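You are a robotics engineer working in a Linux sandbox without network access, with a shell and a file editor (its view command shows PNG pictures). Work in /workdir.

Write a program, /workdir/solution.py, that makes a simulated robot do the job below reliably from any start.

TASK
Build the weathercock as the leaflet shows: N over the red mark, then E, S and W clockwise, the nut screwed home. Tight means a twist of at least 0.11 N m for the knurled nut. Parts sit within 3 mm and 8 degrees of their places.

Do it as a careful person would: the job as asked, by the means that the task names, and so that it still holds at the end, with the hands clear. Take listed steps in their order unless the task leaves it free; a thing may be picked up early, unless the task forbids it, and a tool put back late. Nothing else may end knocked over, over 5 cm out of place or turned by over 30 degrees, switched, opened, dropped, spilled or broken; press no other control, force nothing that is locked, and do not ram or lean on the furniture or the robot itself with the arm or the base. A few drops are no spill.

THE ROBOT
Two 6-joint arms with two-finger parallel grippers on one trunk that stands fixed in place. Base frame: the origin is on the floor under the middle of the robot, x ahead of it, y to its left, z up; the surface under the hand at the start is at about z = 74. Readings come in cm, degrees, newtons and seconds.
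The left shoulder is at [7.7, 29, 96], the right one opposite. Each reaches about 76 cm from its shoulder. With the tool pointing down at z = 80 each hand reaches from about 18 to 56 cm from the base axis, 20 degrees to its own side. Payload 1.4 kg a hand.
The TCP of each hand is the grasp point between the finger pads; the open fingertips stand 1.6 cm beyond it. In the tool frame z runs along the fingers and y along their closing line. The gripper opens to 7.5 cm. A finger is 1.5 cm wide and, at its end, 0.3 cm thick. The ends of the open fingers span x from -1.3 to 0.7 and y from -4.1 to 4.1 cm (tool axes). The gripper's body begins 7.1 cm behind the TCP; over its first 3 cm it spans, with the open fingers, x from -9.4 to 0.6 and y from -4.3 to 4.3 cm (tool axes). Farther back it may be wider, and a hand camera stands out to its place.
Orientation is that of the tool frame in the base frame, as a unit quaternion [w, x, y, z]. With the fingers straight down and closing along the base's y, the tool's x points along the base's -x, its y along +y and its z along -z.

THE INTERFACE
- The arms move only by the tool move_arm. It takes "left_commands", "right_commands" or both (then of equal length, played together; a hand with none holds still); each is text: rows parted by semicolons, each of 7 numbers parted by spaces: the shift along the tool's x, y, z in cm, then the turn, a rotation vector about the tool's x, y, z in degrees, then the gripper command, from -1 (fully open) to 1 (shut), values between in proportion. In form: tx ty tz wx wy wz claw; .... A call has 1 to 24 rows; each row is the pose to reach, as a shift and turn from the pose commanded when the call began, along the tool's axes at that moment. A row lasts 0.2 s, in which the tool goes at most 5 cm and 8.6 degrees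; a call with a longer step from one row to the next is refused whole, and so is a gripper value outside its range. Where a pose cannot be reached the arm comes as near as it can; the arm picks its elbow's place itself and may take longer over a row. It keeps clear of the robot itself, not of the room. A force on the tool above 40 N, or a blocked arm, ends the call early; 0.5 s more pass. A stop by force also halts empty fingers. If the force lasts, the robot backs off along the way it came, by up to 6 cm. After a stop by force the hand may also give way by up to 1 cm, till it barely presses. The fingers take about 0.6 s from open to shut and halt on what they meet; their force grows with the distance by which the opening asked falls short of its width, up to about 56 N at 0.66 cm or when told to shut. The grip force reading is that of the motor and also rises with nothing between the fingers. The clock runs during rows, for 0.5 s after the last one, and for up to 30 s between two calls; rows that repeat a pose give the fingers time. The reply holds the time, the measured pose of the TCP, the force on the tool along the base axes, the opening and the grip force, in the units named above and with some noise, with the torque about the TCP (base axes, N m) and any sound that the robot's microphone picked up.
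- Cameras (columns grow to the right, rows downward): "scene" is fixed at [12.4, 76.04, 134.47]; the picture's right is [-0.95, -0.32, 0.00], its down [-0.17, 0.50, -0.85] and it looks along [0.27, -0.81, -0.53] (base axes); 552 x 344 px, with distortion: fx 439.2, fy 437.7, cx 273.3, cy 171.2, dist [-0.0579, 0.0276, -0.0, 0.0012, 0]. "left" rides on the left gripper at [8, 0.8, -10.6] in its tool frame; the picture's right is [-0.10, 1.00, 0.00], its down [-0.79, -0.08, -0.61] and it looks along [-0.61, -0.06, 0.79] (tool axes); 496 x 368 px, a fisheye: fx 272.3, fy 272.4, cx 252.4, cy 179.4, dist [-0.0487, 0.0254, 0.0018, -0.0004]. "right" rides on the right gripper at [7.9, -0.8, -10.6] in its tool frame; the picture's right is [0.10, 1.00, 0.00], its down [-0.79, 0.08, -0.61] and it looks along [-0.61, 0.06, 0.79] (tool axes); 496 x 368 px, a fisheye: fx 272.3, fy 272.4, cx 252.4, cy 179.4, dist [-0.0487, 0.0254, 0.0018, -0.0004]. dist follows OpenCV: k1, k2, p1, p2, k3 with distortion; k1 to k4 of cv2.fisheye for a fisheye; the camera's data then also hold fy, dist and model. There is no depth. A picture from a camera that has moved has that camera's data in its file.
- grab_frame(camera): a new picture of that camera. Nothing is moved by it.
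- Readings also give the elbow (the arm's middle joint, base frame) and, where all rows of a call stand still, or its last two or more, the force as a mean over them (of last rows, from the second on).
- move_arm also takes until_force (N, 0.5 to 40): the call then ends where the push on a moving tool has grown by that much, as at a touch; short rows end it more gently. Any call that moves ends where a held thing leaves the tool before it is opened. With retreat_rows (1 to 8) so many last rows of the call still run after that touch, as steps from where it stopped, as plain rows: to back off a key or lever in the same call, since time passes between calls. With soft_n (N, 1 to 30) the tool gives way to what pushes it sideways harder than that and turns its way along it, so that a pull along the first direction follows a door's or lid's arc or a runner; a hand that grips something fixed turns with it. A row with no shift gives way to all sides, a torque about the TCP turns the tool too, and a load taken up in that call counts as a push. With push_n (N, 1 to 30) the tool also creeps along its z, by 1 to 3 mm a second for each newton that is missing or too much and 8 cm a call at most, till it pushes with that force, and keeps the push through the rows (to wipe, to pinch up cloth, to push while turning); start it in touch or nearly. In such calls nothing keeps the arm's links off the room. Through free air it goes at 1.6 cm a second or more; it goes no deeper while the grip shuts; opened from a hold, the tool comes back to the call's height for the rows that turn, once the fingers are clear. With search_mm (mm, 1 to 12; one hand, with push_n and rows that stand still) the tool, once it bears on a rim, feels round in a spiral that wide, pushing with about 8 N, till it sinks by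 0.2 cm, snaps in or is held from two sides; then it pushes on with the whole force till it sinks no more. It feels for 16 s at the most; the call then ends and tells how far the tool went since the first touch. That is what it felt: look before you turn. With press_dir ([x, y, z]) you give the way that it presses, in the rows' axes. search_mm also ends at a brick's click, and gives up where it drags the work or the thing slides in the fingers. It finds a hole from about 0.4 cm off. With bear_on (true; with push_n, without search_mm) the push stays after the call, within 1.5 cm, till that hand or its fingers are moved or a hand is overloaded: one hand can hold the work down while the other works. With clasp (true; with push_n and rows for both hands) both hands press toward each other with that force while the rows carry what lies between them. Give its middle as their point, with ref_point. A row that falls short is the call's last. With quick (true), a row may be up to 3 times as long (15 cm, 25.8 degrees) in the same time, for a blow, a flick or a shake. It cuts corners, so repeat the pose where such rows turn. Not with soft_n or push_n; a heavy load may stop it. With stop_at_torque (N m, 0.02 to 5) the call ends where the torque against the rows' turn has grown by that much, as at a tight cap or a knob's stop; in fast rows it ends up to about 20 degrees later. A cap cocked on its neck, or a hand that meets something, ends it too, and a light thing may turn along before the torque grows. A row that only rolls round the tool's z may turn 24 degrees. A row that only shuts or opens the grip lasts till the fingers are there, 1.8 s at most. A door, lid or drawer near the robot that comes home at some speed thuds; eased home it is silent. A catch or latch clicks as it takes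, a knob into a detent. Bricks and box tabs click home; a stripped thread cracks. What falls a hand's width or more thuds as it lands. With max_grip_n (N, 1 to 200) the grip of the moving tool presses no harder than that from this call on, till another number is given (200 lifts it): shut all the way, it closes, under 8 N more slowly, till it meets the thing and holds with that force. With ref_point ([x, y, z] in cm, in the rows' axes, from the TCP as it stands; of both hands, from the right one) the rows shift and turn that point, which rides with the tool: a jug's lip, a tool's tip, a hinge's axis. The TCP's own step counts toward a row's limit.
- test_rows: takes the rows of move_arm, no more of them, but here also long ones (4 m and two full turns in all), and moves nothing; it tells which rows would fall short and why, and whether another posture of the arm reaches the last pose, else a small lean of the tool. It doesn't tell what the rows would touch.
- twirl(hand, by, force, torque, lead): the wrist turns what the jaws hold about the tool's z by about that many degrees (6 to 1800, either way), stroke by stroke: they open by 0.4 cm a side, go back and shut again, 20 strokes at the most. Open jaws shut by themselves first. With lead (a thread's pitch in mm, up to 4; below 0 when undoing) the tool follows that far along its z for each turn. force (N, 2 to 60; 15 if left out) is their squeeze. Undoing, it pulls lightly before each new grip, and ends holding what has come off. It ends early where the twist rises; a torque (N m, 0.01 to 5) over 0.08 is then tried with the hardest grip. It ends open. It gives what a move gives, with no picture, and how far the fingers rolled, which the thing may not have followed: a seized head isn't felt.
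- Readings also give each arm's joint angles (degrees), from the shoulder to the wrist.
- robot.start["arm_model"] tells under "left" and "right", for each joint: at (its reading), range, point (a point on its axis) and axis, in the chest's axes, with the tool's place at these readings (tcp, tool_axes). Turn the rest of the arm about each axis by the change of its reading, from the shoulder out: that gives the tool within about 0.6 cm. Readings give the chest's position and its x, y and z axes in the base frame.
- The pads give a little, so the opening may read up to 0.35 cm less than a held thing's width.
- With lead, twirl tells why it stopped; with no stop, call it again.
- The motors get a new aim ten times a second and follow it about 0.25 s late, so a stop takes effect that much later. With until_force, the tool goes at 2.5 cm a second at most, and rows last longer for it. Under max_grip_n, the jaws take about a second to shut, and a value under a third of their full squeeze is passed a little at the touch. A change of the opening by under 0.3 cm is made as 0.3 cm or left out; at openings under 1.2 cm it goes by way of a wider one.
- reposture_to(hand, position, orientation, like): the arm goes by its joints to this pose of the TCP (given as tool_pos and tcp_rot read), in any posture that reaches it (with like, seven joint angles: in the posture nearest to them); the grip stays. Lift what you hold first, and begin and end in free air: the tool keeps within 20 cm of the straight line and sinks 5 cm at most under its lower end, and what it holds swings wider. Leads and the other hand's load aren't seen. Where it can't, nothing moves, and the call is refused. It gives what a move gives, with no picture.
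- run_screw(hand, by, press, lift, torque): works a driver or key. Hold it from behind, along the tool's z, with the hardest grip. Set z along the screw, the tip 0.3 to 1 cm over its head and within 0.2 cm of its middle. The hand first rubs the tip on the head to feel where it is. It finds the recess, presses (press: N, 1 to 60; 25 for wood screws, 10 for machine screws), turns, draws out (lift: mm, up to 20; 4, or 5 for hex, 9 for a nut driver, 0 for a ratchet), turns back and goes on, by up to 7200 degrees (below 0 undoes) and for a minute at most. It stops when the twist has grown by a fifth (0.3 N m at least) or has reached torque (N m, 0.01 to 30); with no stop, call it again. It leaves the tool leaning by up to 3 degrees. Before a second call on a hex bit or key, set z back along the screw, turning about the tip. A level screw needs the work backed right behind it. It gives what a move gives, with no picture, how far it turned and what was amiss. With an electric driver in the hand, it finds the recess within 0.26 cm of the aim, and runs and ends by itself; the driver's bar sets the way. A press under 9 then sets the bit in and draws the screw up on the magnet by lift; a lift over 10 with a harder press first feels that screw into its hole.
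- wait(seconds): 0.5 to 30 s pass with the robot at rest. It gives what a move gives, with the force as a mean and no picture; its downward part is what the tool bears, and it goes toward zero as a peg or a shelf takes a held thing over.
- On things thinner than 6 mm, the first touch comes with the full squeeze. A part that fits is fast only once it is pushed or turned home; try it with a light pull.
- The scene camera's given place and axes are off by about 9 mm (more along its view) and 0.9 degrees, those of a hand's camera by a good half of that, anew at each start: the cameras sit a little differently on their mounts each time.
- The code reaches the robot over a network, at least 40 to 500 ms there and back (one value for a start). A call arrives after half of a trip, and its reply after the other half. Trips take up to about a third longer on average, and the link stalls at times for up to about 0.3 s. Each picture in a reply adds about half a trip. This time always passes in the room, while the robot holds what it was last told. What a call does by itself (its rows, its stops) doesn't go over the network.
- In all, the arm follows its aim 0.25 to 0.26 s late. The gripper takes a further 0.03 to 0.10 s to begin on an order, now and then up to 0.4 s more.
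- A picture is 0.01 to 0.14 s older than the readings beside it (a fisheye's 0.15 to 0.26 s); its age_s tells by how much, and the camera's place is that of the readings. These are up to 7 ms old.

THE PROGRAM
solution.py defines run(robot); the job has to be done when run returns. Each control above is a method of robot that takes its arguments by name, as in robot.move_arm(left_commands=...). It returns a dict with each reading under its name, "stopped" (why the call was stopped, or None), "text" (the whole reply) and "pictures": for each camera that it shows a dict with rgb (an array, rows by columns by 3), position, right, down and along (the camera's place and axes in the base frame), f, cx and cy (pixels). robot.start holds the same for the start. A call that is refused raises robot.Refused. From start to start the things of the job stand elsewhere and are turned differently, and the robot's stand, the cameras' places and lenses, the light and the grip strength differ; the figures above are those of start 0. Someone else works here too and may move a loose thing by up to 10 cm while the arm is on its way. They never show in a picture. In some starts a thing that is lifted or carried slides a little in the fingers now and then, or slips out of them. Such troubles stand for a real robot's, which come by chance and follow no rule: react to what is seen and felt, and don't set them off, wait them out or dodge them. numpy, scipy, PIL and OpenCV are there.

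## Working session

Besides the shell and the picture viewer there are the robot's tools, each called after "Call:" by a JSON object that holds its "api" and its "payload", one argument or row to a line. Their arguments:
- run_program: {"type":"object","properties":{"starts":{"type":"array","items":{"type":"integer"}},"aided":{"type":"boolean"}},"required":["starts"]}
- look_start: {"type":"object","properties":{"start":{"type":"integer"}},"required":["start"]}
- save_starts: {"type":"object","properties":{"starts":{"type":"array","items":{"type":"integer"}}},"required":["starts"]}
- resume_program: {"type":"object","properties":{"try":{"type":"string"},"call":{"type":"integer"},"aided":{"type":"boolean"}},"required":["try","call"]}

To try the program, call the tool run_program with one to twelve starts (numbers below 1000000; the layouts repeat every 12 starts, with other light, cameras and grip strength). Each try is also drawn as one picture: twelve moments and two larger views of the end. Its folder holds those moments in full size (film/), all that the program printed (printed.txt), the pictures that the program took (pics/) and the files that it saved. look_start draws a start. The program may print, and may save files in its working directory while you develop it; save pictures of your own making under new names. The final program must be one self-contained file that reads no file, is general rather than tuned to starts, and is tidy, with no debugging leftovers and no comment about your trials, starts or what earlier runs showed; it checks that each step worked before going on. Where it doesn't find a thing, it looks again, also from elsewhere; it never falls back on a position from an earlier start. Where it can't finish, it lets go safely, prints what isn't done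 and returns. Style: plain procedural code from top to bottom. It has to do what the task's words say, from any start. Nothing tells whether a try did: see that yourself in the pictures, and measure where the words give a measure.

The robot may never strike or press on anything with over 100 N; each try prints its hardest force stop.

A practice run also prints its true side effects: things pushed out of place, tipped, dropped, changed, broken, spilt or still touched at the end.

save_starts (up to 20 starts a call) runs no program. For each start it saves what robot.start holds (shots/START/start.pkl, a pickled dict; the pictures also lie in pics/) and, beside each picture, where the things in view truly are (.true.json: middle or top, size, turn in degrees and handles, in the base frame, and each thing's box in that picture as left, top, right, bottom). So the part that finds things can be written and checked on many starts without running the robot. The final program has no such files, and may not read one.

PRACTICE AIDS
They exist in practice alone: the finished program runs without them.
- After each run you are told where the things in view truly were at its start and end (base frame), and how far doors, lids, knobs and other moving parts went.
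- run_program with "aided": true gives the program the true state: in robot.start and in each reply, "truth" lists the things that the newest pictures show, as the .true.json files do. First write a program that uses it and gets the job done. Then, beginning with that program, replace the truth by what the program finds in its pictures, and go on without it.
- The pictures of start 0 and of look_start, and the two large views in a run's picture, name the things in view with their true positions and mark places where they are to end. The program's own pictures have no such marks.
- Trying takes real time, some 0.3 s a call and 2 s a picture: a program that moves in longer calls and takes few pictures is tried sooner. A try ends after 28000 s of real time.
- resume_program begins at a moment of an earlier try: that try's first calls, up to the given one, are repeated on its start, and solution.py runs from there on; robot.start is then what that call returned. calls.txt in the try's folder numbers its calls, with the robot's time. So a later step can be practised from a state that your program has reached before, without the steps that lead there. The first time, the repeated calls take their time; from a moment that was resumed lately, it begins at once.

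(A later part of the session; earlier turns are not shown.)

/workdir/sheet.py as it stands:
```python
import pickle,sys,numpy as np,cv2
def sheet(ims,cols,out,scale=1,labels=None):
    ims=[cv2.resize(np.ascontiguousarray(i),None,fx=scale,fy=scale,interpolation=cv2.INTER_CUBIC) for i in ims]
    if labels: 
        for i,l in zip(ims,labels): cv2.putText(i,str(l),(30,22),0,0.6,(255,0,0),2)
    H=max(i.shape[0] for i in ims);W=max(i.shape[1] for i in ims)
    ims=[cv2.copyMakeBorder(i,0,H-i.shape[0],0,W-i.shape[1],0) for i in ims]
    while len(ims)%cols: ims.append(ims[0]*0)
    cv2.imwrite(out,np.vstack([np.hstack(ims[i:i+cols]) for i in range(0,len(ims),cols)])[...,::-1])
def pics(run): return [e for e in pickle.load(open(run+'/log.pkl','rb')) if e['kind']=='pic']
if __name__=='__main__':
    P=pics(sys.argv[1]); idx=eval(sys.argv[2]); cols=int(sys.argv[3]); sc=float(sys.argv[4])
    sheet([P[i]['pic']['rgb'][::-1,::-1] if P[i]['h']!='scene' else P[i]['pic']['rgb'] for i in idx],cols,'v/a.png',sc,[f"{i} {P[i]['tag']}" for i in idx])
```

```bash
cd /workdir; cat src/g_paths.py src/i_finding.py src/k_looking.py
```

```text
# ---------------------------------------------------------------- keeping clear

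PARKED = np.array([-35.0, -15, 110, 60, 90, 0])
SWEEP = np.radians([65, 70, 52, 28, 22, 14])
MARGIN = 2.5
chance = np.random.default_rng(1)


def held_by(hand):
    return next((thing for thing in things.values() if thing["hand"] == hand), None)


def obstacles_for(hand):
    """The shapes, with their poses, that an arm has to keep clear of."""
    return ([(thing["shape"], place_of(thing)) for thing in things.values() if thing["hand"] != hand] + [(TRUNK, np.eye(4))]
            + [(padded(shape), pose) for shape, pose in robot_pieces({OTHER[hand]: arms[OTHER[hand]]["stance"]})])


def padded(shape):
    """A shape that stands for one with a centimetre more all round."""
    return {**shape, "planes": shape["planes"] - (0, 0, 0, 1), "skin": skin(shape), "radius": shape["radius"] + 1}


def separation(movers, obstacles, enough=8.0):
    """The least distance between two lists of shapes with their poses, as far as it is less than enough."""
    middles = np.array([carry(pose, shape["middle"]) for shape, pose in obstacles])
    radii = np.array([shape["radius"] for shape, _ in obstacles])
    for mover in movers:
        apart = length(middles - carry(mover[1], mover[0]["middle"])) - radii - mover[0]["radius"]
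        for k in np.flatnonzero(apart < enough):
            (small, small_pose), (large, large_pose) = sorted([mover, obstacles[k]], key=lambda item: item[0]["radius"])
            pose = inverse(large_pose) @ small_pose
            if outside(large, carry(pose, small["middle"][None]))[0] < enough + small["radius"]:
                enough = min(enough, outside(large, carry(pose, skin(small))).min())
    return enough


def height_of(shape, pose):
    """How far a shape's lowest corner is above the table."""
    return (shape["corners"] @ pose[2, :3]).min() + pose[2, 3] - TABLE


def clearance(hand, q, obstacles, gap=None, load=None, floor=True):
    """How far the arm at readings q, with its load (shape and pose in the tool's frame), is from touching."""
    frames = arms[hand]["stand"] @ chain(hand, q + arms[hand]["offset"])
    movers = [(gripper(arms[hand]["gap"] if gap is None else gap), frames[6])]
    movers += [(load[0], frames[6] @ load[1])] if load else []
    least = separation(movers, [(LINKS[1], frames[1])], min(height_of(*mover) for mover in movers) if floor else 8.0)
    return separation(movers + [(LINKS[k], frames[k]) for k in (2, 3)], obstacles, min(least, 8.0))


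def find_path(hand, goal):
    """Corners of a clear way through the joints to the goal, or None. Near its ends it may pass closer to things."""
    start, obstacles, held = arms[hand]["q"], obstacles_for(hand), held_by(hand)
    load = held and (held["shape"], held["pose"])
    ends = [(q, clearance(hand, q, obstacles, load=load) - 0.2) for q in (start, goal)]

    def free(a, b):
        span, done = abs(b - a) @ SWEEP, 0.0
        while done < span:
            q = a + (b - a) * done / span
            needed = min([MARGIN] + [room + 0.08 * abs(q - end) @ SWEEP for end, room in ends])
            spare = clearance(hand, q, obstacles, load=load) - needed
            if spare < 0:
                return False
            done += 1.5 * spare + 1.5
        return True

    trees = [[[start]], [[goal]]]
    if free(start, goal):
        return [start, goal]
    for attempt in range(1500):
        own, other = trees[attempt % 2], trees[1 - attempt % 2]
        wish = start + (goal - start) * chance.random() + (chance.normal(size=6) - (0, 0.7, 0, 0, 0, 0)) * (8 + attempt / 15)
        branch = min(own, key=lambda path: abs(path[-1] - wish) @ SWEEP)
        q = branch[-1] + (wish - branch[-1]) * min(1, 25 / (abs(wish - branch[-1]) @ SWEEP))
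        if joint_room(hand, q) > 2 and free(q, branch[-1]):
            own.append(branch + [q])
            meeting = min(other, key=lambda path: abs(path[-1] - q) @ SWEEP)
            if free(q, meeting[-1]):
                path = (own[-1] + meeting[::-1])[::1 - 2 * (attempt % 2)]
                corners = [0]
                while corners[-1] < len(path) - 1:
                    first = corners[-1]
                    corners.append(next(k for k in range(len(path) - 1, first, -1)
                                        if k == first + 1 or free(path[first], path[k])))
                return [path[k] for k in corners]
    return None


def travel(hand, goal):
    """Takes the arm to the joint readings by a clear way, sending the other arm off first if it is in the way."""
    if clearance(hand, goal, obstacles_for(hand)[-4:]) < min(MARGIN, clearance(hand, goal, [(TRUNK, np.eye(4))])):
        park(OTHER[hand])
    corners = find_path(hand, goal)
    if corners is None:
        raise Failed("no clear way for the %s arm" % hand)
    take_stance(hand, np.zeros(6))
    path = []
    for a, b in zip(corners, corners[1:]):
        count = 2 + math.ceil(max(abs(b - a).max() / 5, abs(b - a) @ SWEEP / 6))
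        path += [a + (b - a) * share for share in eased(count)]
    follow(hand, path)
    learn_bias(hand, 0.6)


def park(hand):
    if abs(arms[hand]["q"] - PARKED).max() > 3:
        travel(hand, PARKED)


# ---------------------------------------------------------------- finding things on the table

COLOURS = {"table": ((-0.01, -0.01, 0), (0.05, 0.06, 0.25)), "shadow": ((-0.07, -0.09, -0.6), (0.05, 0.06, 0.4)),
           "black": ((0.12, 0.07, -1.0), (0.05, 0.06, 0.35)), "gold": ((0.3, 0.95, -0.1), (0.12, 0.28, 0.45)),
           "copper": ((0.66, 0.53, -0.8), (0.15, 0.15, 0.5)), "white": ((0.1, 0.12, 0.5), (0.05, 0.06, 0.18)),
           "red": ((1.0, 0.18, -0.5), (0.2, 0.12, 0.3)), "wood": ((0.21, 0.33, 0.3), (0.07, 0.08, 0.3))}
LAYERS = np.array([0.3, 0.8, 1.4, 2.1, 3.0, 4.2, 6.0, 8.0])
CELL = 3 * MAP_STEP
UNDERSIDES = {"base": (0, 0, -1), "top": (0, 0, 1), "back": (0, -1, 0), "front": (0, 1, 0), "end": (-1, 0, 0)}
PARTS = ["large ball", "hub", "N", "E", "S", "W", "small ball", "ring", "arrow", "nut", "cockerel"]
ROUND = ("large ball", "small ball", "ring", "nut")


def rest_pose(name, underside):
    """How a thing lies on the table with that side down, its middle over the origin."""
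    shape = SHAPES[name]
    faces = ConvexHull(shape["corners"]).equations
    face = max(faces, key=lambda face: face[:3] @ UNDERSIDES[underside] / -(face[:3] @ shape["middle"] + face[3]))
    pose = np.eye(4)
    pose[:3, :3] = Rotation.align_vectors([(0, 0, -1)], [face[:3]])[0].as_matrix()
    pose[:3, 3] = *-carry(pose, shape["middle"])[:2], TABLE - face[3]
    return pose


def materials_of(view, colours):
    """For an array of a view's colours how likely each material is, judged against the colour of the table."""
    if "usual" not in view:
        spots = map_points(np.dstack(np.meshgrid(np.arange(100, 1020, 8), np.arange(80, 520, 8))))
        pixels = project(view, spots)
        shown = in_picture(view, pixels) & (sample(clear_pixels(view), pixels) > 0)
        view["usual"] = np.median(sample(view["image"], pixels)[shown], 0) if shown.sum() > 200 else (115, 125, 140)
    tint = np.log((colours + 12) / np.add(view["usual"], 12)) @ np.array([(1, -1, 0), (0, 1, -1), (0, 1, 0)]).T
    odds = np.stack([(1 + (((tint - mean) / spread) ** 2).sum(-1) / 6) ** -5 for mean, spread in COLOURS.values()], -1)
    return (odds / (odds.sum(-1, keepdims=True) + 0.001)).astype(np.float32)


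def material_cells(views):
    """How surely each cell above the table holds each material: bare table speaks against it, other things less so."""
    places, votes = map_points(np.dstack(np.meshgrid(*(np.arange(1, size, 3) for size in MAP_SIZE)))), 0
    for view in views:
        likely, layers = materials_of(view, cv2.GaussianBlur(view["image"], (0, 0), 0.6)), []
        near = (30 / length(places - view["camera"][:3, 3])).astype(np.float32) ** 3
        for height in LAYERS:
            pixels, good = (grid[1::3, 1::3] for grid in map_pixels(view, TABLE + height))
            layers.append(sample(likely, pixels) * (good * near)[..., None])
        votes = votes + np.array(layers)
    total = votes.sum(3, keepdims=True)
    against = 0.75 * votes[..., :2].sum(3, keepdims=True) + 0.25 * total + 0.05
    return votes / (against + 0.75 * votes)


def rub_out(cells, thing):
    """Takes a thing that is known out of the cells."""
    layer, row, column = np.nonzero(cells[..., 2:].max(3) > 0.15)
    points = map_points(np.c_[column, row] * 3 + 1) + np.outer(LAYERS[layer], (0, 0, 1))
    points = carry(inverse(place_of(thing)), points)
    near = np.flatnonzero(length(points - thing["shape"]["middle"]) < thing["shape"]["radius"] + 1)
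    near = near[outside(thing["shape"], points[near]) < 0.5]
    cells[layer[near], row[near], column[near]] = 0


def probes(name, rest):
    """Points in and just outside a resting thing, each with its layer, its material's number and its weight."""
    shape = SHAPES[name]
    corners = carry(rest, shape["corners"])
    layers = chance.choice(np.flatnonzero(LAYERS < corners[:, 2].max() - TABLE + 1), 12000)
    points = np.c_[chance.uniform(corners.min(0)[:2] - 1.5, corners.max(0)[:2] + 1.5, (12000, 2)), TABLE + LAYERS[layers]]
    beyond = np.maximum.reduceat(shape["planes"][:, :3] @ carry(inverse(rest), points).T + shape["planes"][:, 3:], shape["first"])
    chosen, weights, kinds = [], [], []
    for kind in sorted(set(shape["material"]) & set(COLOURS)):
        own = beyond[shape["material"] == kind].min(0)
        for group, weight in ((own < 0.05, 1), ((beyond.min(0) > 0.4) & (own < 1.2), -0.7)):
            members = np.flatnonzero(group)[:120]
            chosen += list(members)
            weights += [weight / len(members) for _ in members]
            kinds += [list(COLOURS).index(kind)] * len(members)
    return points[chosen, :2], layers[chosen], np.array(kinds), np.array(weights) / len(set(kinds))


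def likely_poses(name, undersides, cells, count=4):
    """The poses on the table in which a thing best explains the cells, with their scores."""
    found = []
    for underside in undersides:
        rest = rest_pose(name, underside)
        points, layers, kinds, weights = probes(name, rest)
        inner = np.flatnonzero((weights > 0) & (kinds == np.bincount(kinds[weights > 0]).argmax()))
        anchor = inner[length(points[inner]).argmin()]
        seeds = np.argwhere(cells[layers[anchor], :, :, kinds[anchor]] > 0.35)
        seeds = seeds[::1 + len(seeds) // 2500]
        yaws = range(-30, 31, 3) if name == "leaflet" else [0] if name in ROUND and underside == "base" else range(0, 360, 6)
        for yaw in yaws:
            spots = seeds[:, None] + np.rint((points - points[anchor]) @ turn("z", yaw)[:2, :2].T / CELL).astype(int)
            rows, columns = np.clip(spots, 0, np.subtract(cells.shape[1:3], 1)).transpose(2, 0, 1)
            scores = cells[layers, rows, columns, kinds] @ weights
            for k in np.argsort(-scores)[:40]:
                found.append((scores[k], shift(*map_points(seeds[k, ::-1] * 3 + 1, 0)) @ turn("z", yaw)
                              @ shift(*-points[anchor]) @ rest))
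    best = []
    for score, pose in sorted(found, key=lambda item: -item[0])[:600]:
        if len(best) < count and all(max(np.divide(gap_between(pose, other), (1.5, 25))) > 1 for _, other in best):
            best.append((score, pose))
    return best


def share_seen(view, points, scene):
    """The share of points that a view shows with nothing in front."""
    eye = view["camera"][:3, 3]
    return np.mean(in_picture(view, project(view, points), 15) & (first_hits(scene, eye, points)[0] > 0.99))


def sample_points(thing):
    points = skin(thing["shape"])
    return carry(place_of(thing), points[::1 + len(points) // 25])


def best_views(thing, views, count=8):
    others, points = [other for other in things.values() if other["name"] != thing["name"]], sample_points(thing)
    return sorted(views, key=lambda view: length(view["camera"][:3, 3] - points.mean(0))
                  / (0.01 + share_seen(view, points, scene_of(view, others))))[:count]


def on_table(thing, shifts=0.5, yaw=6.0):
    """Lets a fit move the thing as it might lie on the table."""
    return loosen(thing, (shifts, shifts, 0.03), np.r_[[0.8 / thing["shape"]["radius"]] * 2, yaw])


def likeness(thing, views):
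    """How well the pictures show the thing's brightest material just where it should be, from -1 to 1."""
    kind = next(kind for kind in ("red", "gold", "copper", "white", "wood") if kind in thing["shape"]["material"])
    others = [other for other in things.values() if other["name"] != thing["name"]]
    corners = np.vstack([piece for piece, made in zip(thing["shape"]["pieces"], thing["shape"]["material"]) if made == kind])
    expected, seen = [], []
    for view in views:
        eye, pose = view["camera"][:3, 3], thing_pose(thing, view["stances"])
        box = project(view, carry(pose, corners))
        step = max(1, np.ptp(box, axis=0).max() / 50)
        pixels = np.dstack(np.meshgrid(*(np.arange(low - 3 * step, high + 3 * step, step) for low, high in zip(box.min(0), box.max(0)))))
        ends = carry(view["camera"], to_rays(view["lens"], pixels).reshape(-1, 3) * length(carry(pose, corners.mean(0)) - eye))
        own, made = first_hits([(thing["shape"], pose)], eye, ends)
        other, other_made = first_hits(scene_of(view, others), eye, ends)
        valid = in_picture(view, pixels).ravel() & (other > np.minimum(own, 1.05)) & ((other_made != kind) | (own < other))
        expected.append(cv2.GaussianBlur((made == kind).reshape(pixels.shape[:2]).astype(float), (0, 0), 0.6).ravel()[valid])
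        seen.append(materials_of(view, sample(view["image"], pixels))[..., list(COLOURS).index(kind)].ravel()[valid])
    expected, seen = np.concatenate(expected), np.concatenate(seen)
    return np.corrcoef(expected, seen + 0.02 * chance.normal(size=len(seen)))[0, 1] if expected.sum() > 10 else 0.0


def find(names, undersides, cells, views):
    """Finds things of like build, the surest first, and enters them among the known things."""
    found = []
    for name in names:
        for score, pose in likely_poses(name, undersides, cells, 2 + 2 * len(names)):
            thing = on_table(new_thing(name, pose), 0.3 + SHAPES[name]["radius"] / 15)
            chosen = best_views(thing, views)
            fit([thing], chosen, things.values(), (24, 12, 6, 3) if name == "leaflet" else (8, 4, 3), play=False)
            marks = likeness(thing, chosen)
            found.append((score + thing["support"] + 2 * marks, score, marks, thing))
    for worth, score, marks, thing in sorted(found, key=lambda item: -item[0]):
        middle = carry(thing["pose"], thing["pivot"])
        taken = any(length(carry(things[name]["pose"], things[name]["pivot"]) - middle) < 1.5 for name in names if name in things)
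        thing["worth"] = (score, thing["support"], 2 * marks)
        link.setdefault("cands", []).append((thing["name"], middle, thing["worth"]))
        if thing["name"] not in things and not taken and worth > 1.2:
            things[thing["name"]] = thing
            rub_out(cells, thing)


def survey(views):
    cells = material_cells(views)
    things.clear()
    for name in ("foot", "leaflet", "rack", "hub", "arrow", "cockerel", "large ball", "small ball"):
        find([name], ["base"], cells, views)
    find(list(LETTERS), ["back", "front", "base"], cells, views)
    for name in ("nut", "ring"):
        find([name], ["base"], cells, views)


# ---------------------------------------------------------------- looking closely

def viewpoints(hand, target, distances):
    """Tool poses all round a point that have it in the picture, well clear of the fingers."""
    cameras = [tool_pose(target, azimuth, tilt, roll) @ shift(0, 0, -distance) @ turn("x", -14) @ inverse(arms[hand]["mount"])
               for azimuth in range(0, 360, 20) for tilt in (12, 30, 45, 60, 72) for roll in range(0, 360, 45)
               for distance in distances]
    return np.array(cameras)


def observe(hand, points, eyes=(), shun=(), distances=(16, 20, 25, 32), across=None):
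    """Takes the hand's camera to where it shows the points well, from another side than the eyes.

    The arm keeps away from the shapes in shun as well. With across it looks as squarely onto that plane as it can.
    """
    target, held = points.mean(0), held_by(hand)
    poses = viewpoints(hand, target, distances)
    readings = rough_readings(hand, poses)
    rays = (poses @ arms[hand]["mount"])[:, :3, 3] - target
    costs = length(rays) + abs(readings - arms[hand]["q"]).max(1) / 15
    for eye in eyes:
        costs *= 1 + 1.5 * (unit(rays) @ unit(eye - target)) ** 2
    if across is not None:
        costs *= 1.6 - abs(unit(rays) @ across)
    obstacles, found = obstacles_for(hand) + list(shun), []
    scene = robot_pieces({OTHER[hand]: arms[OTHER[hand]]["stance"]}) + [
        (thing["shape"], place_of(thing)) for thing in things.values() if thing["hand"] != hand]
    for k in np.argsort(costs):
        if len(found) > 40 or found and costs[k] > min(found)[0]:
            break
        if joint_room(hand, readings[k]) > 4 and clearance(
                hand, readings[k], obstacles, load=held and (held["shape"], held["pose"])) > MARGIN + 0.5:
            shown = np.mean(first_hits(scene, target + rays[k], points)[0] > 1 - 0.4 / length(rays[k]))
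            found.append((costs[k] / (0.25 + shown), k))
    if not found:
        raise Failed("the %s camera finds no place to look from" % hand)
    travel(hand, readings[min(found)[1]])
```

```bash
cd /workdir; cat src/j_planning.py src/l_handling.py
```

```text
# ---------------------------------------------------------------- planning grasps

SEATS = {"large ball": 2.4, "hub": 7.0, "small ball": 10.0, "ring": 13.2, "arrow": 14.0, "nut": 16.4, "cockerel": 17.6}
BEARINGS = {"N": 180, "E": 90, "S": 0, "W": -90, "arrow": -70, "cockerel": -70}
SPINDLE, PEG, LIFT, ABOVE, BACK_OFF = 19.6, 1.6, 4.0, 2.0, 5.0
ROD, BREAST = (3.0, 0, 0.8), (0, 0, 5.2)
# Where on the fingers a thing may be held, as x and z of the tool, and what that costs.
PINCHES = [(-0.1, 0.2, 0), (0.05, 0.7, 0.2), (0.15, 1.05, 0.8), (0.35, 1.33, 3.0), (-0.1, 1.3, 3.0)]
UPRIGHT, ENDWISE = [turn("x", 90), turn("x", -90)], [turn("z", 90), turn("z", -90)]
known_grasps = {}


def spins(step, end=360):
    return [turn("z", angle) for angle in range(0, end, step)]


# For each part: the points to hold it by, the closing lines there, its width, and what that costs.
ARM_HOLDS = [((2.2, 0, 0.8), UPRIGHT, 0.5, 0.5), (ROD, UPRIGHT, 0.5, 1), ((4.0, 0, 0.8), UPRIGHT, 0.5, 2.5),
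             ((0, 0, 0.8), spins(180), 1.6, 0), ((0, 0, 0), UPRIGHT, 3.2, 0), (ROD, spins(180), 0.5, 4),
             ((0, 0, -0.8), ENDWISE, 1.0, 3)] + [((0, side * y, z), ENDWISE, 1.6, 5) for side in (-1, 1)
                                                for y, z in ((0.45, 0.1), (0.76, 0.8), (0.45, 1.5))]
HOLDS = {"large ball": [((0, 0, 2.3), spins(360), 5.2, 0)], "small ball": [((0, 0, 1.6), spins(360), 3.6, 0)],
         "ring": [((0, 0, 0.53), spins(360), 2.4, 0)], "nut": [((0, 0, 0.7), spins(360), 2.8, 0)],
         "hub": [((0, 0, 2.4), spins(10, 90), 2.6, 0)],
         "arrow": [((0, 0, 1.2), spins(15), 2.4, 0), ((0, 0, 2.1), spins(30), 2.4, 4)],
         "cockerel": [((0, 0, 1.1), spins(30), 3.2, 1), (BREAST, spins(180), 1.0, 0)],
         **dict.fromkeys(LETTERS, ARM_HOLDS)}


def grasps_of(name):
    """The ways to hold a part: the tool's pose in its frame, the point held, the width there and the cost."""
    if name not in known_grasps:
        points, known_grasps[name] = skin(SHAPES[name]), []
        for point, axes, width, cost in HOLDS[name]:
            for axis, angle, (x, z, extra) in itertools.product(axes, range(0, 360, 2 if name in ROUND else 4), PINCHES):
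                pose = shift(*point) @ axis @ turn("y", angle) @ shift(-x, 0, -z)
                if (outside(gripper(width + 0.5), carry(inverse(pose), points)).min() > 0.14
                        and outside(gripper(width + 1.0), carry(shift(0, 0, 2) @ inverse(pose), points)).min() > 0.14):
                    known_grasps[name].append({"pose": pose, "point": point, "width": width, "cost": cost + extra})
    return known_grasps[name]


def symmetries(name):
    """The turns about its axis that leave a part as it is."""
    return spins(10 if name in ROUND else 90 if name == "hub" else 360)


def seats_of(name):
    """The poses in which a part is built in, and what each costs."""
    foot = things["foot"]["pose"]
    if name in LETTERS:
        hub = place_of(things["hub"]) if things["hub"]["on"] else foot @ shift(0, 0, SEATS["hub"])
        sockets = [hub @ spin @ shift(SOCKET_OUT, 0, 1.6) for spin in symmetries("hub")]
        return [(max(sockets, key=lambda socket: socket[:3, 0] @ (foot @ turn("z", BEARINGS[name]))[:3, 0]), 0)]
    seat = foot @ shift(0, 0, SEATS[name]) @ turn("z", BEARINGS.get(name, 0))
    if name in BEARINGS:
        return [(seat @ spin, 30 * (k > 0)) for k, spin in enumerate(spins(30))]
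    return [(seat @ spin, 0) for spin in symmetries(name)]


def entry_height(name):
    """How far above its seat a part begins to go on."""
    return PEG if name in LETTERS else SPINDLE - SEATS[name]


def free_spots(name):
    """The emptiest spot in each of some patches of the table near the robot."""
    others = [sample_points(thing) for thing in things.values() if thing["name"] != name and not thing["hand"]]
    others = np.vstack(others + [carry(things["foot"]["pose"], lathe((10, 0)))])
    spots = []
    for x, y in itertools.product((28, 38), (-28, -14, 0, 14, 28)):
        patch = np.array(list(itertools.product(np.arange(x, x + 10, 1.5), np.arange(y - 6, y + 7, 1.5))))
        room = length(patch[:, None] - others[:, :2]).min(1)
        spots.append((room.max(), patch[room.argmax()]))
    return [spot for room, spot in sorted(spots, key=lambda item: abs(item[1][1]) / 4 - min(item[0], 12))[:7]]


def start_stations(thing):
    """The pose of a lying part, and those into which the shutting fingers would turn it if they came askew."""
    name, pose = thing["name"], thing["pose"]
    stations = [{"kind": "start", "group": "start", "pose": pose @ spin, "cost": 0} for spin in symmetries(name)]
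    if name in LETTERS and abs(pose[2, 1]) > 0.9:
        point, skews, cost = ROD, (25, 40, 50, 60), 0.12
    elif name == "cockerel" and pose[2, 2] > 0.9:
        point, skews, cost = BREAST, (12, 20, 28, 36, 44), 0.5
    else:
        return stations
    return stations + [{"kind": "skew", "group": "start", "pose": about(carry(pose, point), turn("z", side * skew)) @ pose,
                        "point": point, "cost": 3 + cost * skew} for skew in skews for side in (-1, 1)]


def rest_stations(name):
    """Poses in which a part may be put down for a new grasp; those that look the same form a group."""
    stations, period = [], 360 // len(symmetries(name))
    for underside, cost in ({"back": 0, "front": 0, "end": 2} if name in LETTERS else {"base": 0}).items():
        rest = rest_pose(name, underside)
        stations += [{"kind": "rest", "group": (underside, k, yaw % period * (name not in ROUND)), "cost": cost,
                      "pose": shift(*spot) @ turn("z", yaw) @ rest}
                     for k, spot in enumerate(free_spots(name)) for yaw in range(0, 360, 18)]
    return stations


def opening_for(grasp, kind):
    """How wide the fingers open round a part."""
    spare = {"skew": 3.0 if grasp["point"] == ROD else 6.0, "seat": 1.0}.get(kind, 1.4)
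    return min(WIDEST, grasp["width"] + spare)


def rise_from(name, kind):
    return entry_height(name) + ABOVE if kind == "seat" else LIFT


def reach_costs(hand, name, stations, grasps):
    """For each station and grasp what the arm's posture costs there and above; endless where it cannot be had."""
    tools, points = np.array([grasp["pose"] for grasp in grasps]), np.array([grasp["point"] for grasp in grasps])
    corners = np.vstack([PALM_SHAPE["corners"], *finger_pieces(2.5)[:2]])
    grace = np.array([grasp.get("grace", 0) for grasp in grasps])
    costs = np.full((len(stations), len(grasps)), np.inf)
    for row, station in zip(costs, stations):
        upward = station["pose"][2] @ tools
        allowed = (upward[:, 2] < 0.1) & ((abs(upward[:, 1]) < 0.3) | (station["kind"] == "seat"))
        allowed &= (points == station.get("point", points)).all(1)
        allowed[allowed] = (upward[allowed, :3] @ corners.T).min(1) + upward[allowed, 3] > TABLE + 0.08 - grace[allowed]
        poses = station["pose"] @ tools[allowed]
        ends = np.array([poses, shift(0, 0, rise_from(name, station["kind"])) @ poses, poses @ shift(0, 0, -BACK_OFF)])
        room = joint_room(hand, rough_readings(hand, ends)).min(0)
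        needed = {"rest": 8, "seat": 5}.get(station["kind"], 1.5) - 10 * grace[allowed]
        row[allowed] = np.where(room > needed, 12 / np.maximum(room, 1), np.inf)
        row += station["cost"]
    return costs + [5 + grasp["cost"] / 2 for grasp in grasps]


def room_at(hand, thing, station, grasp, obstacles):
    """The least clearance while the open hand comes to a station or leaves it, and while it lifts or lowers the part."""
    name, kind, pose = thing["name"], station["kind"], station["pose"] @ grasp["pose"]
    gap, rise = opening_for(grasp, kind), rise_from(name, kind)
    itself = [(thing["shape"], thing["pose"] if kind == "skew" else station["pose"])]
    steps = [(pose @ shift(0, 0, -back), gap, itself) for back in (0, 1.5, 3, BACK_OFF)]
    steps += [(shift(0, 0, height) @ pose, grasp["width"], []) for height in np.linspace(rise, 1.5, math.ceil(rise / 2))]
    grace = grasp.get("grace", 0)
    least = 3 * height_of(gripper(gap), pose) - 0.15 + 3 * grace
    if kind in ("rest", "skew"):
        least = min(least, separation([(thing["shape"], station["pose"])], obstacles) - (0.2 if kind == "skew" else 1.5))
    for step, gap, more in steps:
        q = rough_readings(hand, step)
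        if least < 0.1 or joint_room(hand, q) < 1:
            return -1.0
        least = min(least, clearance(hand, q, obstacles + more, gap, floor=False) + grace)
    return least


def cheapest_chain(thing, stations, obstacles, most):
    """Searches the graph of stations and grasps, testing for room only along the ways that look best."""
    grasps = grasps_of(thing["name"])
    if thing["hand"]:
        grasps = grasps + [{**thing["grasp"], "pose": inverse(thing["pose"]), "grace": 0.35}]
    costs = np.array([reach_costs(hand, thing["name"], stations, grasps) for hand in HANDS])
    if thing["hand"]:
        costs[1 - HANDS.index(thing["hand"]), :, -1] = np.inf
    hands, at, held = np.nonzero(costs < np.inf)
    weights, tested = costs[hands, at, held], np.zeros(len(at), bool)
    groups = list(dict.fromkeys(["start", "goal"] + [station["group"] for station in stations]))
    members = [len(stations) + groups.index(station["group"]) for station in stations]
    first_hold = len(stations) + len(groups)
    holds, size = first_hold + hands * len(grasps) + held, first_hold + 2 * len(grasps)
    start = first_hold + (HANDS.index(thing["hand"]) + 1) * len(grasps) - 1 if thing["hand"] else len(stations)
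    goal = len(stations) + 1
    for _ in range(300):
        graph = sparse.csr_matrix((np.r_[weights, np.full(len(stations), 0.001)],
                                   (np.r_[at, :len(stations)], np.r_[holds, members])), (size, size))
        (come, go), (before, _) = sparse.csgraph.dijkstra(graph, False, [start, goal], True)
        if come[goal] > most:
            return None
        nodes = [goal]
        while nodes[0] != start:
            nodes.insert(0, before[nodes[0]])
        chosen = [k for a, b in zip(nodes, nodes[1:]) for k in np.flatnonzero((at == min(a, b)) & (holds == max(a, b)))]
        if tested[chosen].all():
            return [(HANDS[hands[k]], grasps[held[k]], stations[at[k]]) for k in chosen]
        through = weights + np.minimum(come[at] + go[holds], come[holds] + go[at])
        for k in chosen:
            rivals = np.flatnonzero(~tested & (at == at[k]) & (through < come[goal] + 6))
            for rival in [] if tested[k] else [k, *rivals[np.argsort(through[rivals])[:15]]]:
                if not tested[rival]:
                    room = room_at(HANDS[hands[rival]], thing, stations[at[rival]], grasps[held[rival]], obstacles)
                    weights[rival] += max(0, 0.4 / room - 0.8) if room >= 0.1 else 1e4
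                    tested[rival] = True
                    if room >= 0.3:
                        break
    return None


def plan(thing, aside=False, built=()):
    """The grasps that bring a part to its seat, or only aside, as a list of (hand, grasp, station), or None.

    The parts named in built are taken to be in their seats.
    """
    name = thing["name"]
    obstacles = [(other["shape"], seats_of(key)[0][0] if key in built else place_of(other))
                 for key, other in things.items() if key != name] + [(TRUNK, np.eye(4))]
    starts = [] if thing["hand"] else start_stations(thing)
    if aside:
        return cheapest_chain(thing, starts + [{**rest, "group": "goal"} for rest in rest_stations(name)], obstacles, 100)
    seats = [{"kind": "seat", "group": "goal", "pose": seat, "cost": cost} for seat, cost in seats_of(name)]
    return (cheapest_chain(thing, starts + seats, obstacles, 15 if thing["hand"] else 21)
            or cheapest_chain(thing, starts + seats + rest_stations(name), obstacles, 100))


# ---------------------------------------------------------------- picking up and putting down

def tool_for(thing, pose):
    """The tool's pose that gives a held thing that pose."""
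    return pose @ inverse(thing["pose"])


def pick_up(thing, hand, grasp, station):
    arm = arms[hand]
    relative = inverse(thing["pose"]) @ station["pose"] @ grasp["pose"]
    arm["opening"] = opening_for(grasp, station["kind"])
    views = []
    for back in (BACK_OFF, 2.0):
        pose = thing["pose"] @ relative @ shift(0, 0, -back)
        glide(hand, pose) if views else travel(hand, readings_for(hand, pose))
        learn_bias(hand, 0.5)
        views.append(look(hand))
        before = thing["pose"]  # DBG
        fit([on_table(thing, 0.2, 3)], views, things.values())
        say("seen", back, moved(thing, before), "like %.2f" % likeness(thing, views[-1:]))  # DBG
    pose = thing["pose"] @ relative
    glide(hand, pose, 3.0)
    settle(hand, pose, 0.12)
    off = untwist(inverse(pose) @ tool(hand))  # DBG
    gap = grip(hand, 0.0)
    say("off", off, "gap", gap, grasp["width"], untwist(inverse(pose) @ tool(hand))[:3])  # DBG
    held = inverse(tool(hand)) @ pose @ inverse(grasp["pose"])
    thing.update(hand=hand, grasp=grasp, pose=shift(0, -carry(held, grasp["point"])[1], 0) @ held)
    glide(hand, shift(0, 0, LIFT) @ tool(hand))
    learn_bias(hand)
    refit_held(thing, [look(hand)], 0.4 if station["kind"] == "skew" else 0.15)


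def in_hand(thing, slide):
    """Lets a fit move a held thing as it might slide between the pads."""
    thing["pivot"] = np.array(thing["grasp"]["point"], float)
    return loosen(thing, (slide, 0.04, slide), (1.5, 15 * slide, 1.5))


def refit_held(thing, views, slide=0.15, more=()):
    befores = [other["pose"] for other in [thing, *more]]  # DBG
    fit([in_hand(thing, slide), *more], views, things.values(), (12, 6, 3), play=len(views) > 1)
    say("in hand", arms[thing["hand"]]["gap"], *[moved(*pair) for pair in zip([thing, *more], befores)])  # DBG


def lower(thing, goal, speed=4.0):
    """Lowers a held thing to a pose, pressing lightly where it hangs; gives how far it stays above that."""
    for press in (0.1, 0.45, 0.8):
        glide(thing["hand"], tool_for(thing, shift(0, 0, -press) @ goal), speed)
        above = place_of(thing)[2, 3] - goal[2, 3]
        say("lower", place_of(thing)[:3, 3] - goal[:3, 3], "%.1f" % gap_between(place_of(thing), goal)[1], arms[thing["hand"]]["reply"][thing["hand"] + "_contact_force"])  # DBG
        if not 0.12 < above < 1.1 - press:
            break
    return above


def let_go(thing, kind):
    hand = thing["hand"]
    thing.update(pose=place_of(thing), hand=None, pivot=thing["shape"]["middle"])
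    grip(hand, opening_for(thing["grasp"], kind))
    arms[hand]["bias"] = np.zeros(6)
    glide(hand, tool(hand) @ shift(0, 0, -BACK_OFF), 4.0)


def put_down(thing, hand, grasp, station):
    rest = station["pose"]
    travel(hand, readings_for(hand, tool_for(thing, shift(0, 0, LIFT) @ rest)))
    refit_held(thing, [look(hand)])
    spare = max(0.0, 0.1 - height_of(gripper(arms[hand]["gap"]), tool_for(thing, rest)))
    glide(hand, tool_for(thing, shift(0, 0, 1.0) @ rest))
    learn_bias(hand, 0.6)
    lower(thing, shift(0, 0, spare) @ rest, 2.0)
    let_go(thing, "rest")
    thing["pose"] = rest
    views = [look(hand)]
    fit([on_table(thing, 0.3, 4)], views, things.values(), (12, 6, 3), play=False)
    say("lies", moved(thing, rest), "like %.2f" % likeness(thing, views))  # DBG


# ---------------------------------------------------------------- building in

def weathercock(slide=0.12):
    """Lets a fit move what is built so far: the foot on the table, and the hub and the arrow round the spindle."""
    parts = [loosen(things["foot"], slide, (0, 0, 0.7))]
    for name, swing in (("hub", 1.5), ("arrow", 4.0)):
        if things[name]["on"]:
            things[name]["pivot"] = np.zeros(3)
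            parts.append(loosen(things[name], 0.02, (0, 0, swing)))
    return parts


def both_views():
    return [look(hand) for hand in HANDS]


def insert(thing, hand, grasp, station):
    name, rise = thing["name"], entry_height(thing["name"])
    base = things["hub" if name in LETTERS else "foot"]
    relative, nose = inverse(place_of(base)) @ station["pose"], np.array([0, 0, -PEG * (name in LETTERS)])

    def seat(height=0.0):
        return shift(0, 0, height) @ place_of(base) @ relative

    def look_again():
        refit_held(thing, both_views(), more=weathercock())
        return carry(place_of(thing), nose) - carry(seat(), nose)

    def come_down(heights):
        descend(hand, shift(*-lean) @ tool_for(thing, seat(rise)), carry(thing["pose"], nose), heights)

    travel(hand, readings_for(hand, tool_for(thing, seat(rise + ABOVE))))
    points = carry(seat(rise), nose + lathe(*[(0.7, z - 0.8 * (name not in LETTERS)) for z in (0.1, 0.8, 1.5)], sides=8))
    shun = [(shape, shift(0, 0, -share * (rise + ABOVE)) @ pose)
            for shape, pose in robot_pieces({hand: arms[hand]["stance"]}) for share in (0, 0.5, 1)]
    observe(OTHER[hand], points, [carry(tool(hand), arms[hand]["mount"][:3, 3])], shun)
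    lean = np.zeros(3)
    look_again()
    for attempt in range(8):
        come_down((ABOVE, 1.3, 0.6))
        say("over", carry(place_of(thing), nose) - carry(seat(rise), nose))  # DBG
        come_down([-0.8])
        off = look_again()
        say("entered", off - (0, 0, rise))  # DBG
        if off[2] < rise - 0.35:
            break
        lean[:2] += 0.4 * off[:2]
        glide(hand, shift(0, 0, 1.0) @ tool(hand))
    else:
        raise Failed("the %s does not go on" % name)
    for height in np.array([14.5, 10.4, 8.6]) - SEATS.get(name, SPINDLE):
        if height > 0:
            glide(hand, tool_for(thing, seat(height)), 4.0)
            say("passing", place_of(thing)[:3, 3] - seat(height)[:3, 3])  # DBG
    lower(thing, seat())
    say("down", look_again())  # DBG
    if name == "nut":
        return screw(thing, hand)
    let_go(thing, "seat")
    thing.update(pose=relative, on=base["name"])
    views = both_views()
    more = weathercock()
    fit([loosen(thing, (0.04, 0.04, 0.3), (1, 1, 3))] + [part for part in more if part is not thing], views, things.values())
    say("seated", moved(thing, relative), "like %.2f" % likeness(thing, views))  # DBG
    park(OTHER[hand])
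```

```bash
cd /workdir; cat dev_base.py d_a.py; cat dbg.py
```

```text
import pickle, time, os
np.set_printoptions(precision=2,suppress=True,linewidth=200)
VIEWS=[]; LOG=[]
class Spy:
    def __init__(s,r): s.r=r; s.start=r.start; s.Refused=r.Refused; s.truth=r.start.get('truth'); s.n=0
    def __getattr__(s,k):
        def f(**kw):
            rep=getattr(s.r,k)(**kw); s.n+=1
            if rep.get('truth'): s.truth=rep['truth']
            LOG.append(dict(n=s.n,call=k,kw=kw,reply={a:b for a,b in rep.items() if a!='pictures'},aims={h:arms[h].get('aim') for h in HANDS}))
            if rep.get('stopped') or any('out of reach' in x for x in rep): print('!! call',s.n,rep.get('stopped'),[(x,rep[x]) for x in rep if 'out of reach' in x])
            return rep
        return f
_look=look
def look(hand):
    v=_look(hand); v['n']=link['robot'].n; v['truth']=LOG[-1]['reply'].get('truth'); v['things']={n:(place_of(t) if t['on'] else t['pose'],t['hand']) for n,t in things.items()}; VIEWS.append(v); return v
def save():
    pickle.dump(([{k:x for k,x in v.items() if k not in('image',)} for v in VIEWS],arms),open('views.pkl','wb')); pickle.dump(LOG,open('log.pkl','wb'))
def load_cal(path):
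    V,A=pickle.load(open(path,'rb'))
    for h in HANDS:
        for k in ('stand','offset','flex','slack','mount'): arms[h][k]=A[h][k]
        take_stance(h,np.zeros(6))
    for v in V: v['image']=v['rgb'].astype(np.float32)
    return V
def load_start(s):
    import glob
    V=load_cal((glob.glob(f'/workdir/runs/010_start{s}/views.pkl')+glob.glob(f'/workdir/runs/011_start{s}/views.pkl'))[0])
    things.update({n:new_thing(n,T) for n,T in pickle.load(open(f'/workdir/v/found{s}.pkl','rb')).items()}); return V
def start_number(): return int(os.getcwd().split('start')[-1].split('_')[0])
def checkpoint(label):
    n=link['robot'].n+link.get('base',0); print('CHECKPOINT',label,n,flush=True)
    pickle.dump((n,arms,{k:{a:b for a,b in t.items() if a!='shape'} for k,t in things.items()}),open(f'cp_{n}.pkl','wb'))
def restore(path):
    n,A,T=pickle.load(open(path,'rb')); link['base']=n
    for h in HANDS: arms[h].update(A[h])
    things.clear(); things.update({k:{'on':None,**t,'shape':SHAPES[k]} for k,t in T.items()})
def describe(h,g,st):
    T=st['pose']@g['pose']; z=T[:3,2]; q=rough_readings(h,T)
    return '%s %s%s t%.0f az%.0f%s p%.1f c%.1f r%.0f'%(h[0],st['kind'],('(%s %.0f,%.0f)'%(st['group'][0],*st['pose'][:2,3])) if st['kind']=='rest' else '%.0f'%st['cost'] if st['cost'] else '',angle_between(z,(0,0,-1)),heading(z),'^' if T[2,0]>.1 else '',g['point'][0] or g['point'][2],g['cost'],joint_room(h,q))
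def say(*a): print('  [%d]'%(link['robot'].n+link.get('base',0)),*[' '.join(str(y) for y in x) if isinstance(x,tuple) else x for x in a if x is not None],flush=True)
def moved(t,before):
    return '%s %s s%.2f/%d'%(carry(t['pose'],t['pivot'])-carry(before,t['pivot']),untwist(t['pose']@inverse(before))[3:].round(1),t['support'],t['showed'])
def do(name):
    t=things[name]
    while not t['on']:
        steps=plan(t); print(name,steps and ' > '.join(describe(*x) for x in steps),flush=True)
        if not t['hand']: pick_up(t,*steps[0])
        elif steps[0][2]['kind']=='seat': insert(t,*steps[0])
        else: put_down(t,*steps[0])
        checkpoint(name)
def resume(robot,path): link['robot']=Spy(robot); restore('/workdir/runs/'+path+'.pkl')
def run(robot):
    resume(robot,'014_start0/cp_107')
    for n in ('hub','large ball'):
        t=things[n]; t.update(on='foot',pose=shift(0,0,SEATS[n])@turn('z',heading((inverse(things['foot']['pose'])@t['pose'])[:3,0])))
    try:
        for name in ['N','E','S','W','small ball','ring','arrow']: do(name)
    finally: save()
from lib import *
import pickle
from sheet import sheet
np.set_printoptions(precision=2,suppress=True,linewidth=200)
def upgrade(V):
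    for v in V:
        if 'stances' not in v:
            v['stances']={h:dict(q=v['state'][h][0],gap=v['state'][h][1],play=v['play'] if h==v['hand'] else np.zeros(6)) for h in HANDS}
        v['image']=v['rgb'].astype(np.float32); place_view(v)
    return V
def load(path):
    V,A=pickle.load(open(path,'rb'))
    for h in HANDS: arms[h].update(A[h])
    return upgrade(V)
def draw(v,traces,centre=None,half=None,size=400,label='',gamma=.7):
    if centre is None: c=np.array([248,184.]); half=248
    else: c=project(v,np.array(centre)); half=half*272/length(v['camera'][:3,3]-centre)
    k=size/2/half; M=np.array([[-k,0,size/2+k*c[0]],[0,-k,size/2+k*c[1]]])
    im=cv2.warpAffine(v['rgb'],M,(size,size),flags=cv2.INTER_CUBIC); im=(255*(im/255.)**gamma).astype(np.uint8)
    for f in traces:
        if f is None or f['view'] is not v: continue
        m,p,_=trace_misses(f); px=project(v,p); ok=(np.exp(-.5*(m/.9)**2)*np.minimum(1,2*f['suits'])).max(1)
        for q,o in zip(px@M[:,:2].T+M[:,2],ok): cv2.circle(im,(int(q[0]*16),int(q[1]*16)),18,(0,255,0) if o>.5 else (255,0,0),-1,cv2.LINE_AA,4)
    cv2.putText(im,label,(4,14),0,.5,(255,0,255)); return im
def wire(v,scene,scale=1.3):
    im=cv2.resize((255*(v['rgb']/255.)**.6).astype(np.uint8),None,fx=scale,fy=scale,interpolation=cv2.INTER_CUBIC)
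    for sh,pose in scene:
        eye=carry(inverse(pose),v['camera'][:3,3]); E=sh['edges']; fc=np.einsum('nkd,nd->nk',E[:,2:],eye-E[:,0])>0
        for a,b in E[fc[:,0]!=fc[:,1],:2]:
            P=carry(pose,np.linspace(a,b,8))
            if carry(inverse(v['camera']),P)[:,2].min()>.5: cv2.polylines(im,[(((project(v,P)+.5)*scale-.5)*16).astype(np.int32)],False,(255,0,0),1,cv2.LINE_AA,4)
    return im[::-1,::-1]
from layouts import layout
GAUGE=shift(-1.0,-.72,0)@about((54,-4,74),turn('z',-.9))
LONG={'large':'large ball','small':'small ball','cock':'cockerel'}
def truth_things(s,gauge=GAUGE):
    out={}
    for n,t in layout(s).items():
        n=LONG.get(n,n); T=gauge@shift(t['centre'][0],t['centre'][1],74)@turn('z',t['yaw'])
        if n in LETTERS: T=T@shift(-3.7,.5,.8)@turn('y',4.3)@turn('x',90)
        if n=='foot': T=T@turn('z',90)
        if n=='cockerel': T=T@shift(1,0,0)
        out[n]=new_thing(n,T)
    return out
def near_views(V,p,n):
    def cost(v):
        px=project(v,np.array(p)); e=v['camera'][:3,3]-p
        ok=(40<px[0]<455) and 30<px[1]<(135 if abs(px[0]-250)<190 and abs(px[0]-240)>45 else 260) and carry(inverse(v['camera']),p)[2]>0
        return length(e)+1000*(not ok)
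    return sorted(V,key=cost)[:n]
import glob
def cal_path(s): return (glob.glob(f'/workdir/runs/010_start{s}/views.pkl')+glob.glob(f'/workdir/runs/011_start{s}/views.pkl'))[0]
def truth_of(s):
    from layouts import SHORT
    L=pickle.load(open(cal_path(s).replace('views','log'),'rb')); d={}
    for e in L:
        for t in e['reply'].get('truth') or []:
            if t['name'] in SHORT: d[LONG.get(SHORT[t['name']],SHORT[t['name']])]=t
    return d
def restage(v):
    things.clear(); things.update({n:new_thing(n,T,h) for n,(T,h) in v['things'].items()})
def shots(run,idx,name,half=6,size=400,cols=4,names=None,offset=(0,0,0),outline_=True):
    V=load(f'runs/{run}/views.pkl') if isinstance(run,str) else run; ims=[]
    for i in idx:
        v=V[i]; restage(v); t=things[name]; c=carry(thing_pose(t,v['stances']),t['pivot']+offset)
        sc=scene_of(v,things.values())
        tr=[trace(v,things[n],sc,3) for n in (names if names is not None else [name])]
        ims.append(draw(v,tr,c,half,size,'%d n%d %s'%(i,v['n'],v['hand'])))
    sheet(ims,cols,'v/a.png')
def profile(v,T,rx,rz,res=.02,label=''):
    from rect import rect
    e=carry(inverse(T),v['camera'][:3,3]); T2=T@turn('z',heading(e)+90)
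    return rect(v,T2@turn('x',180),0,2,0,rx,(-rz[1],-rz[0]),res,label)
```

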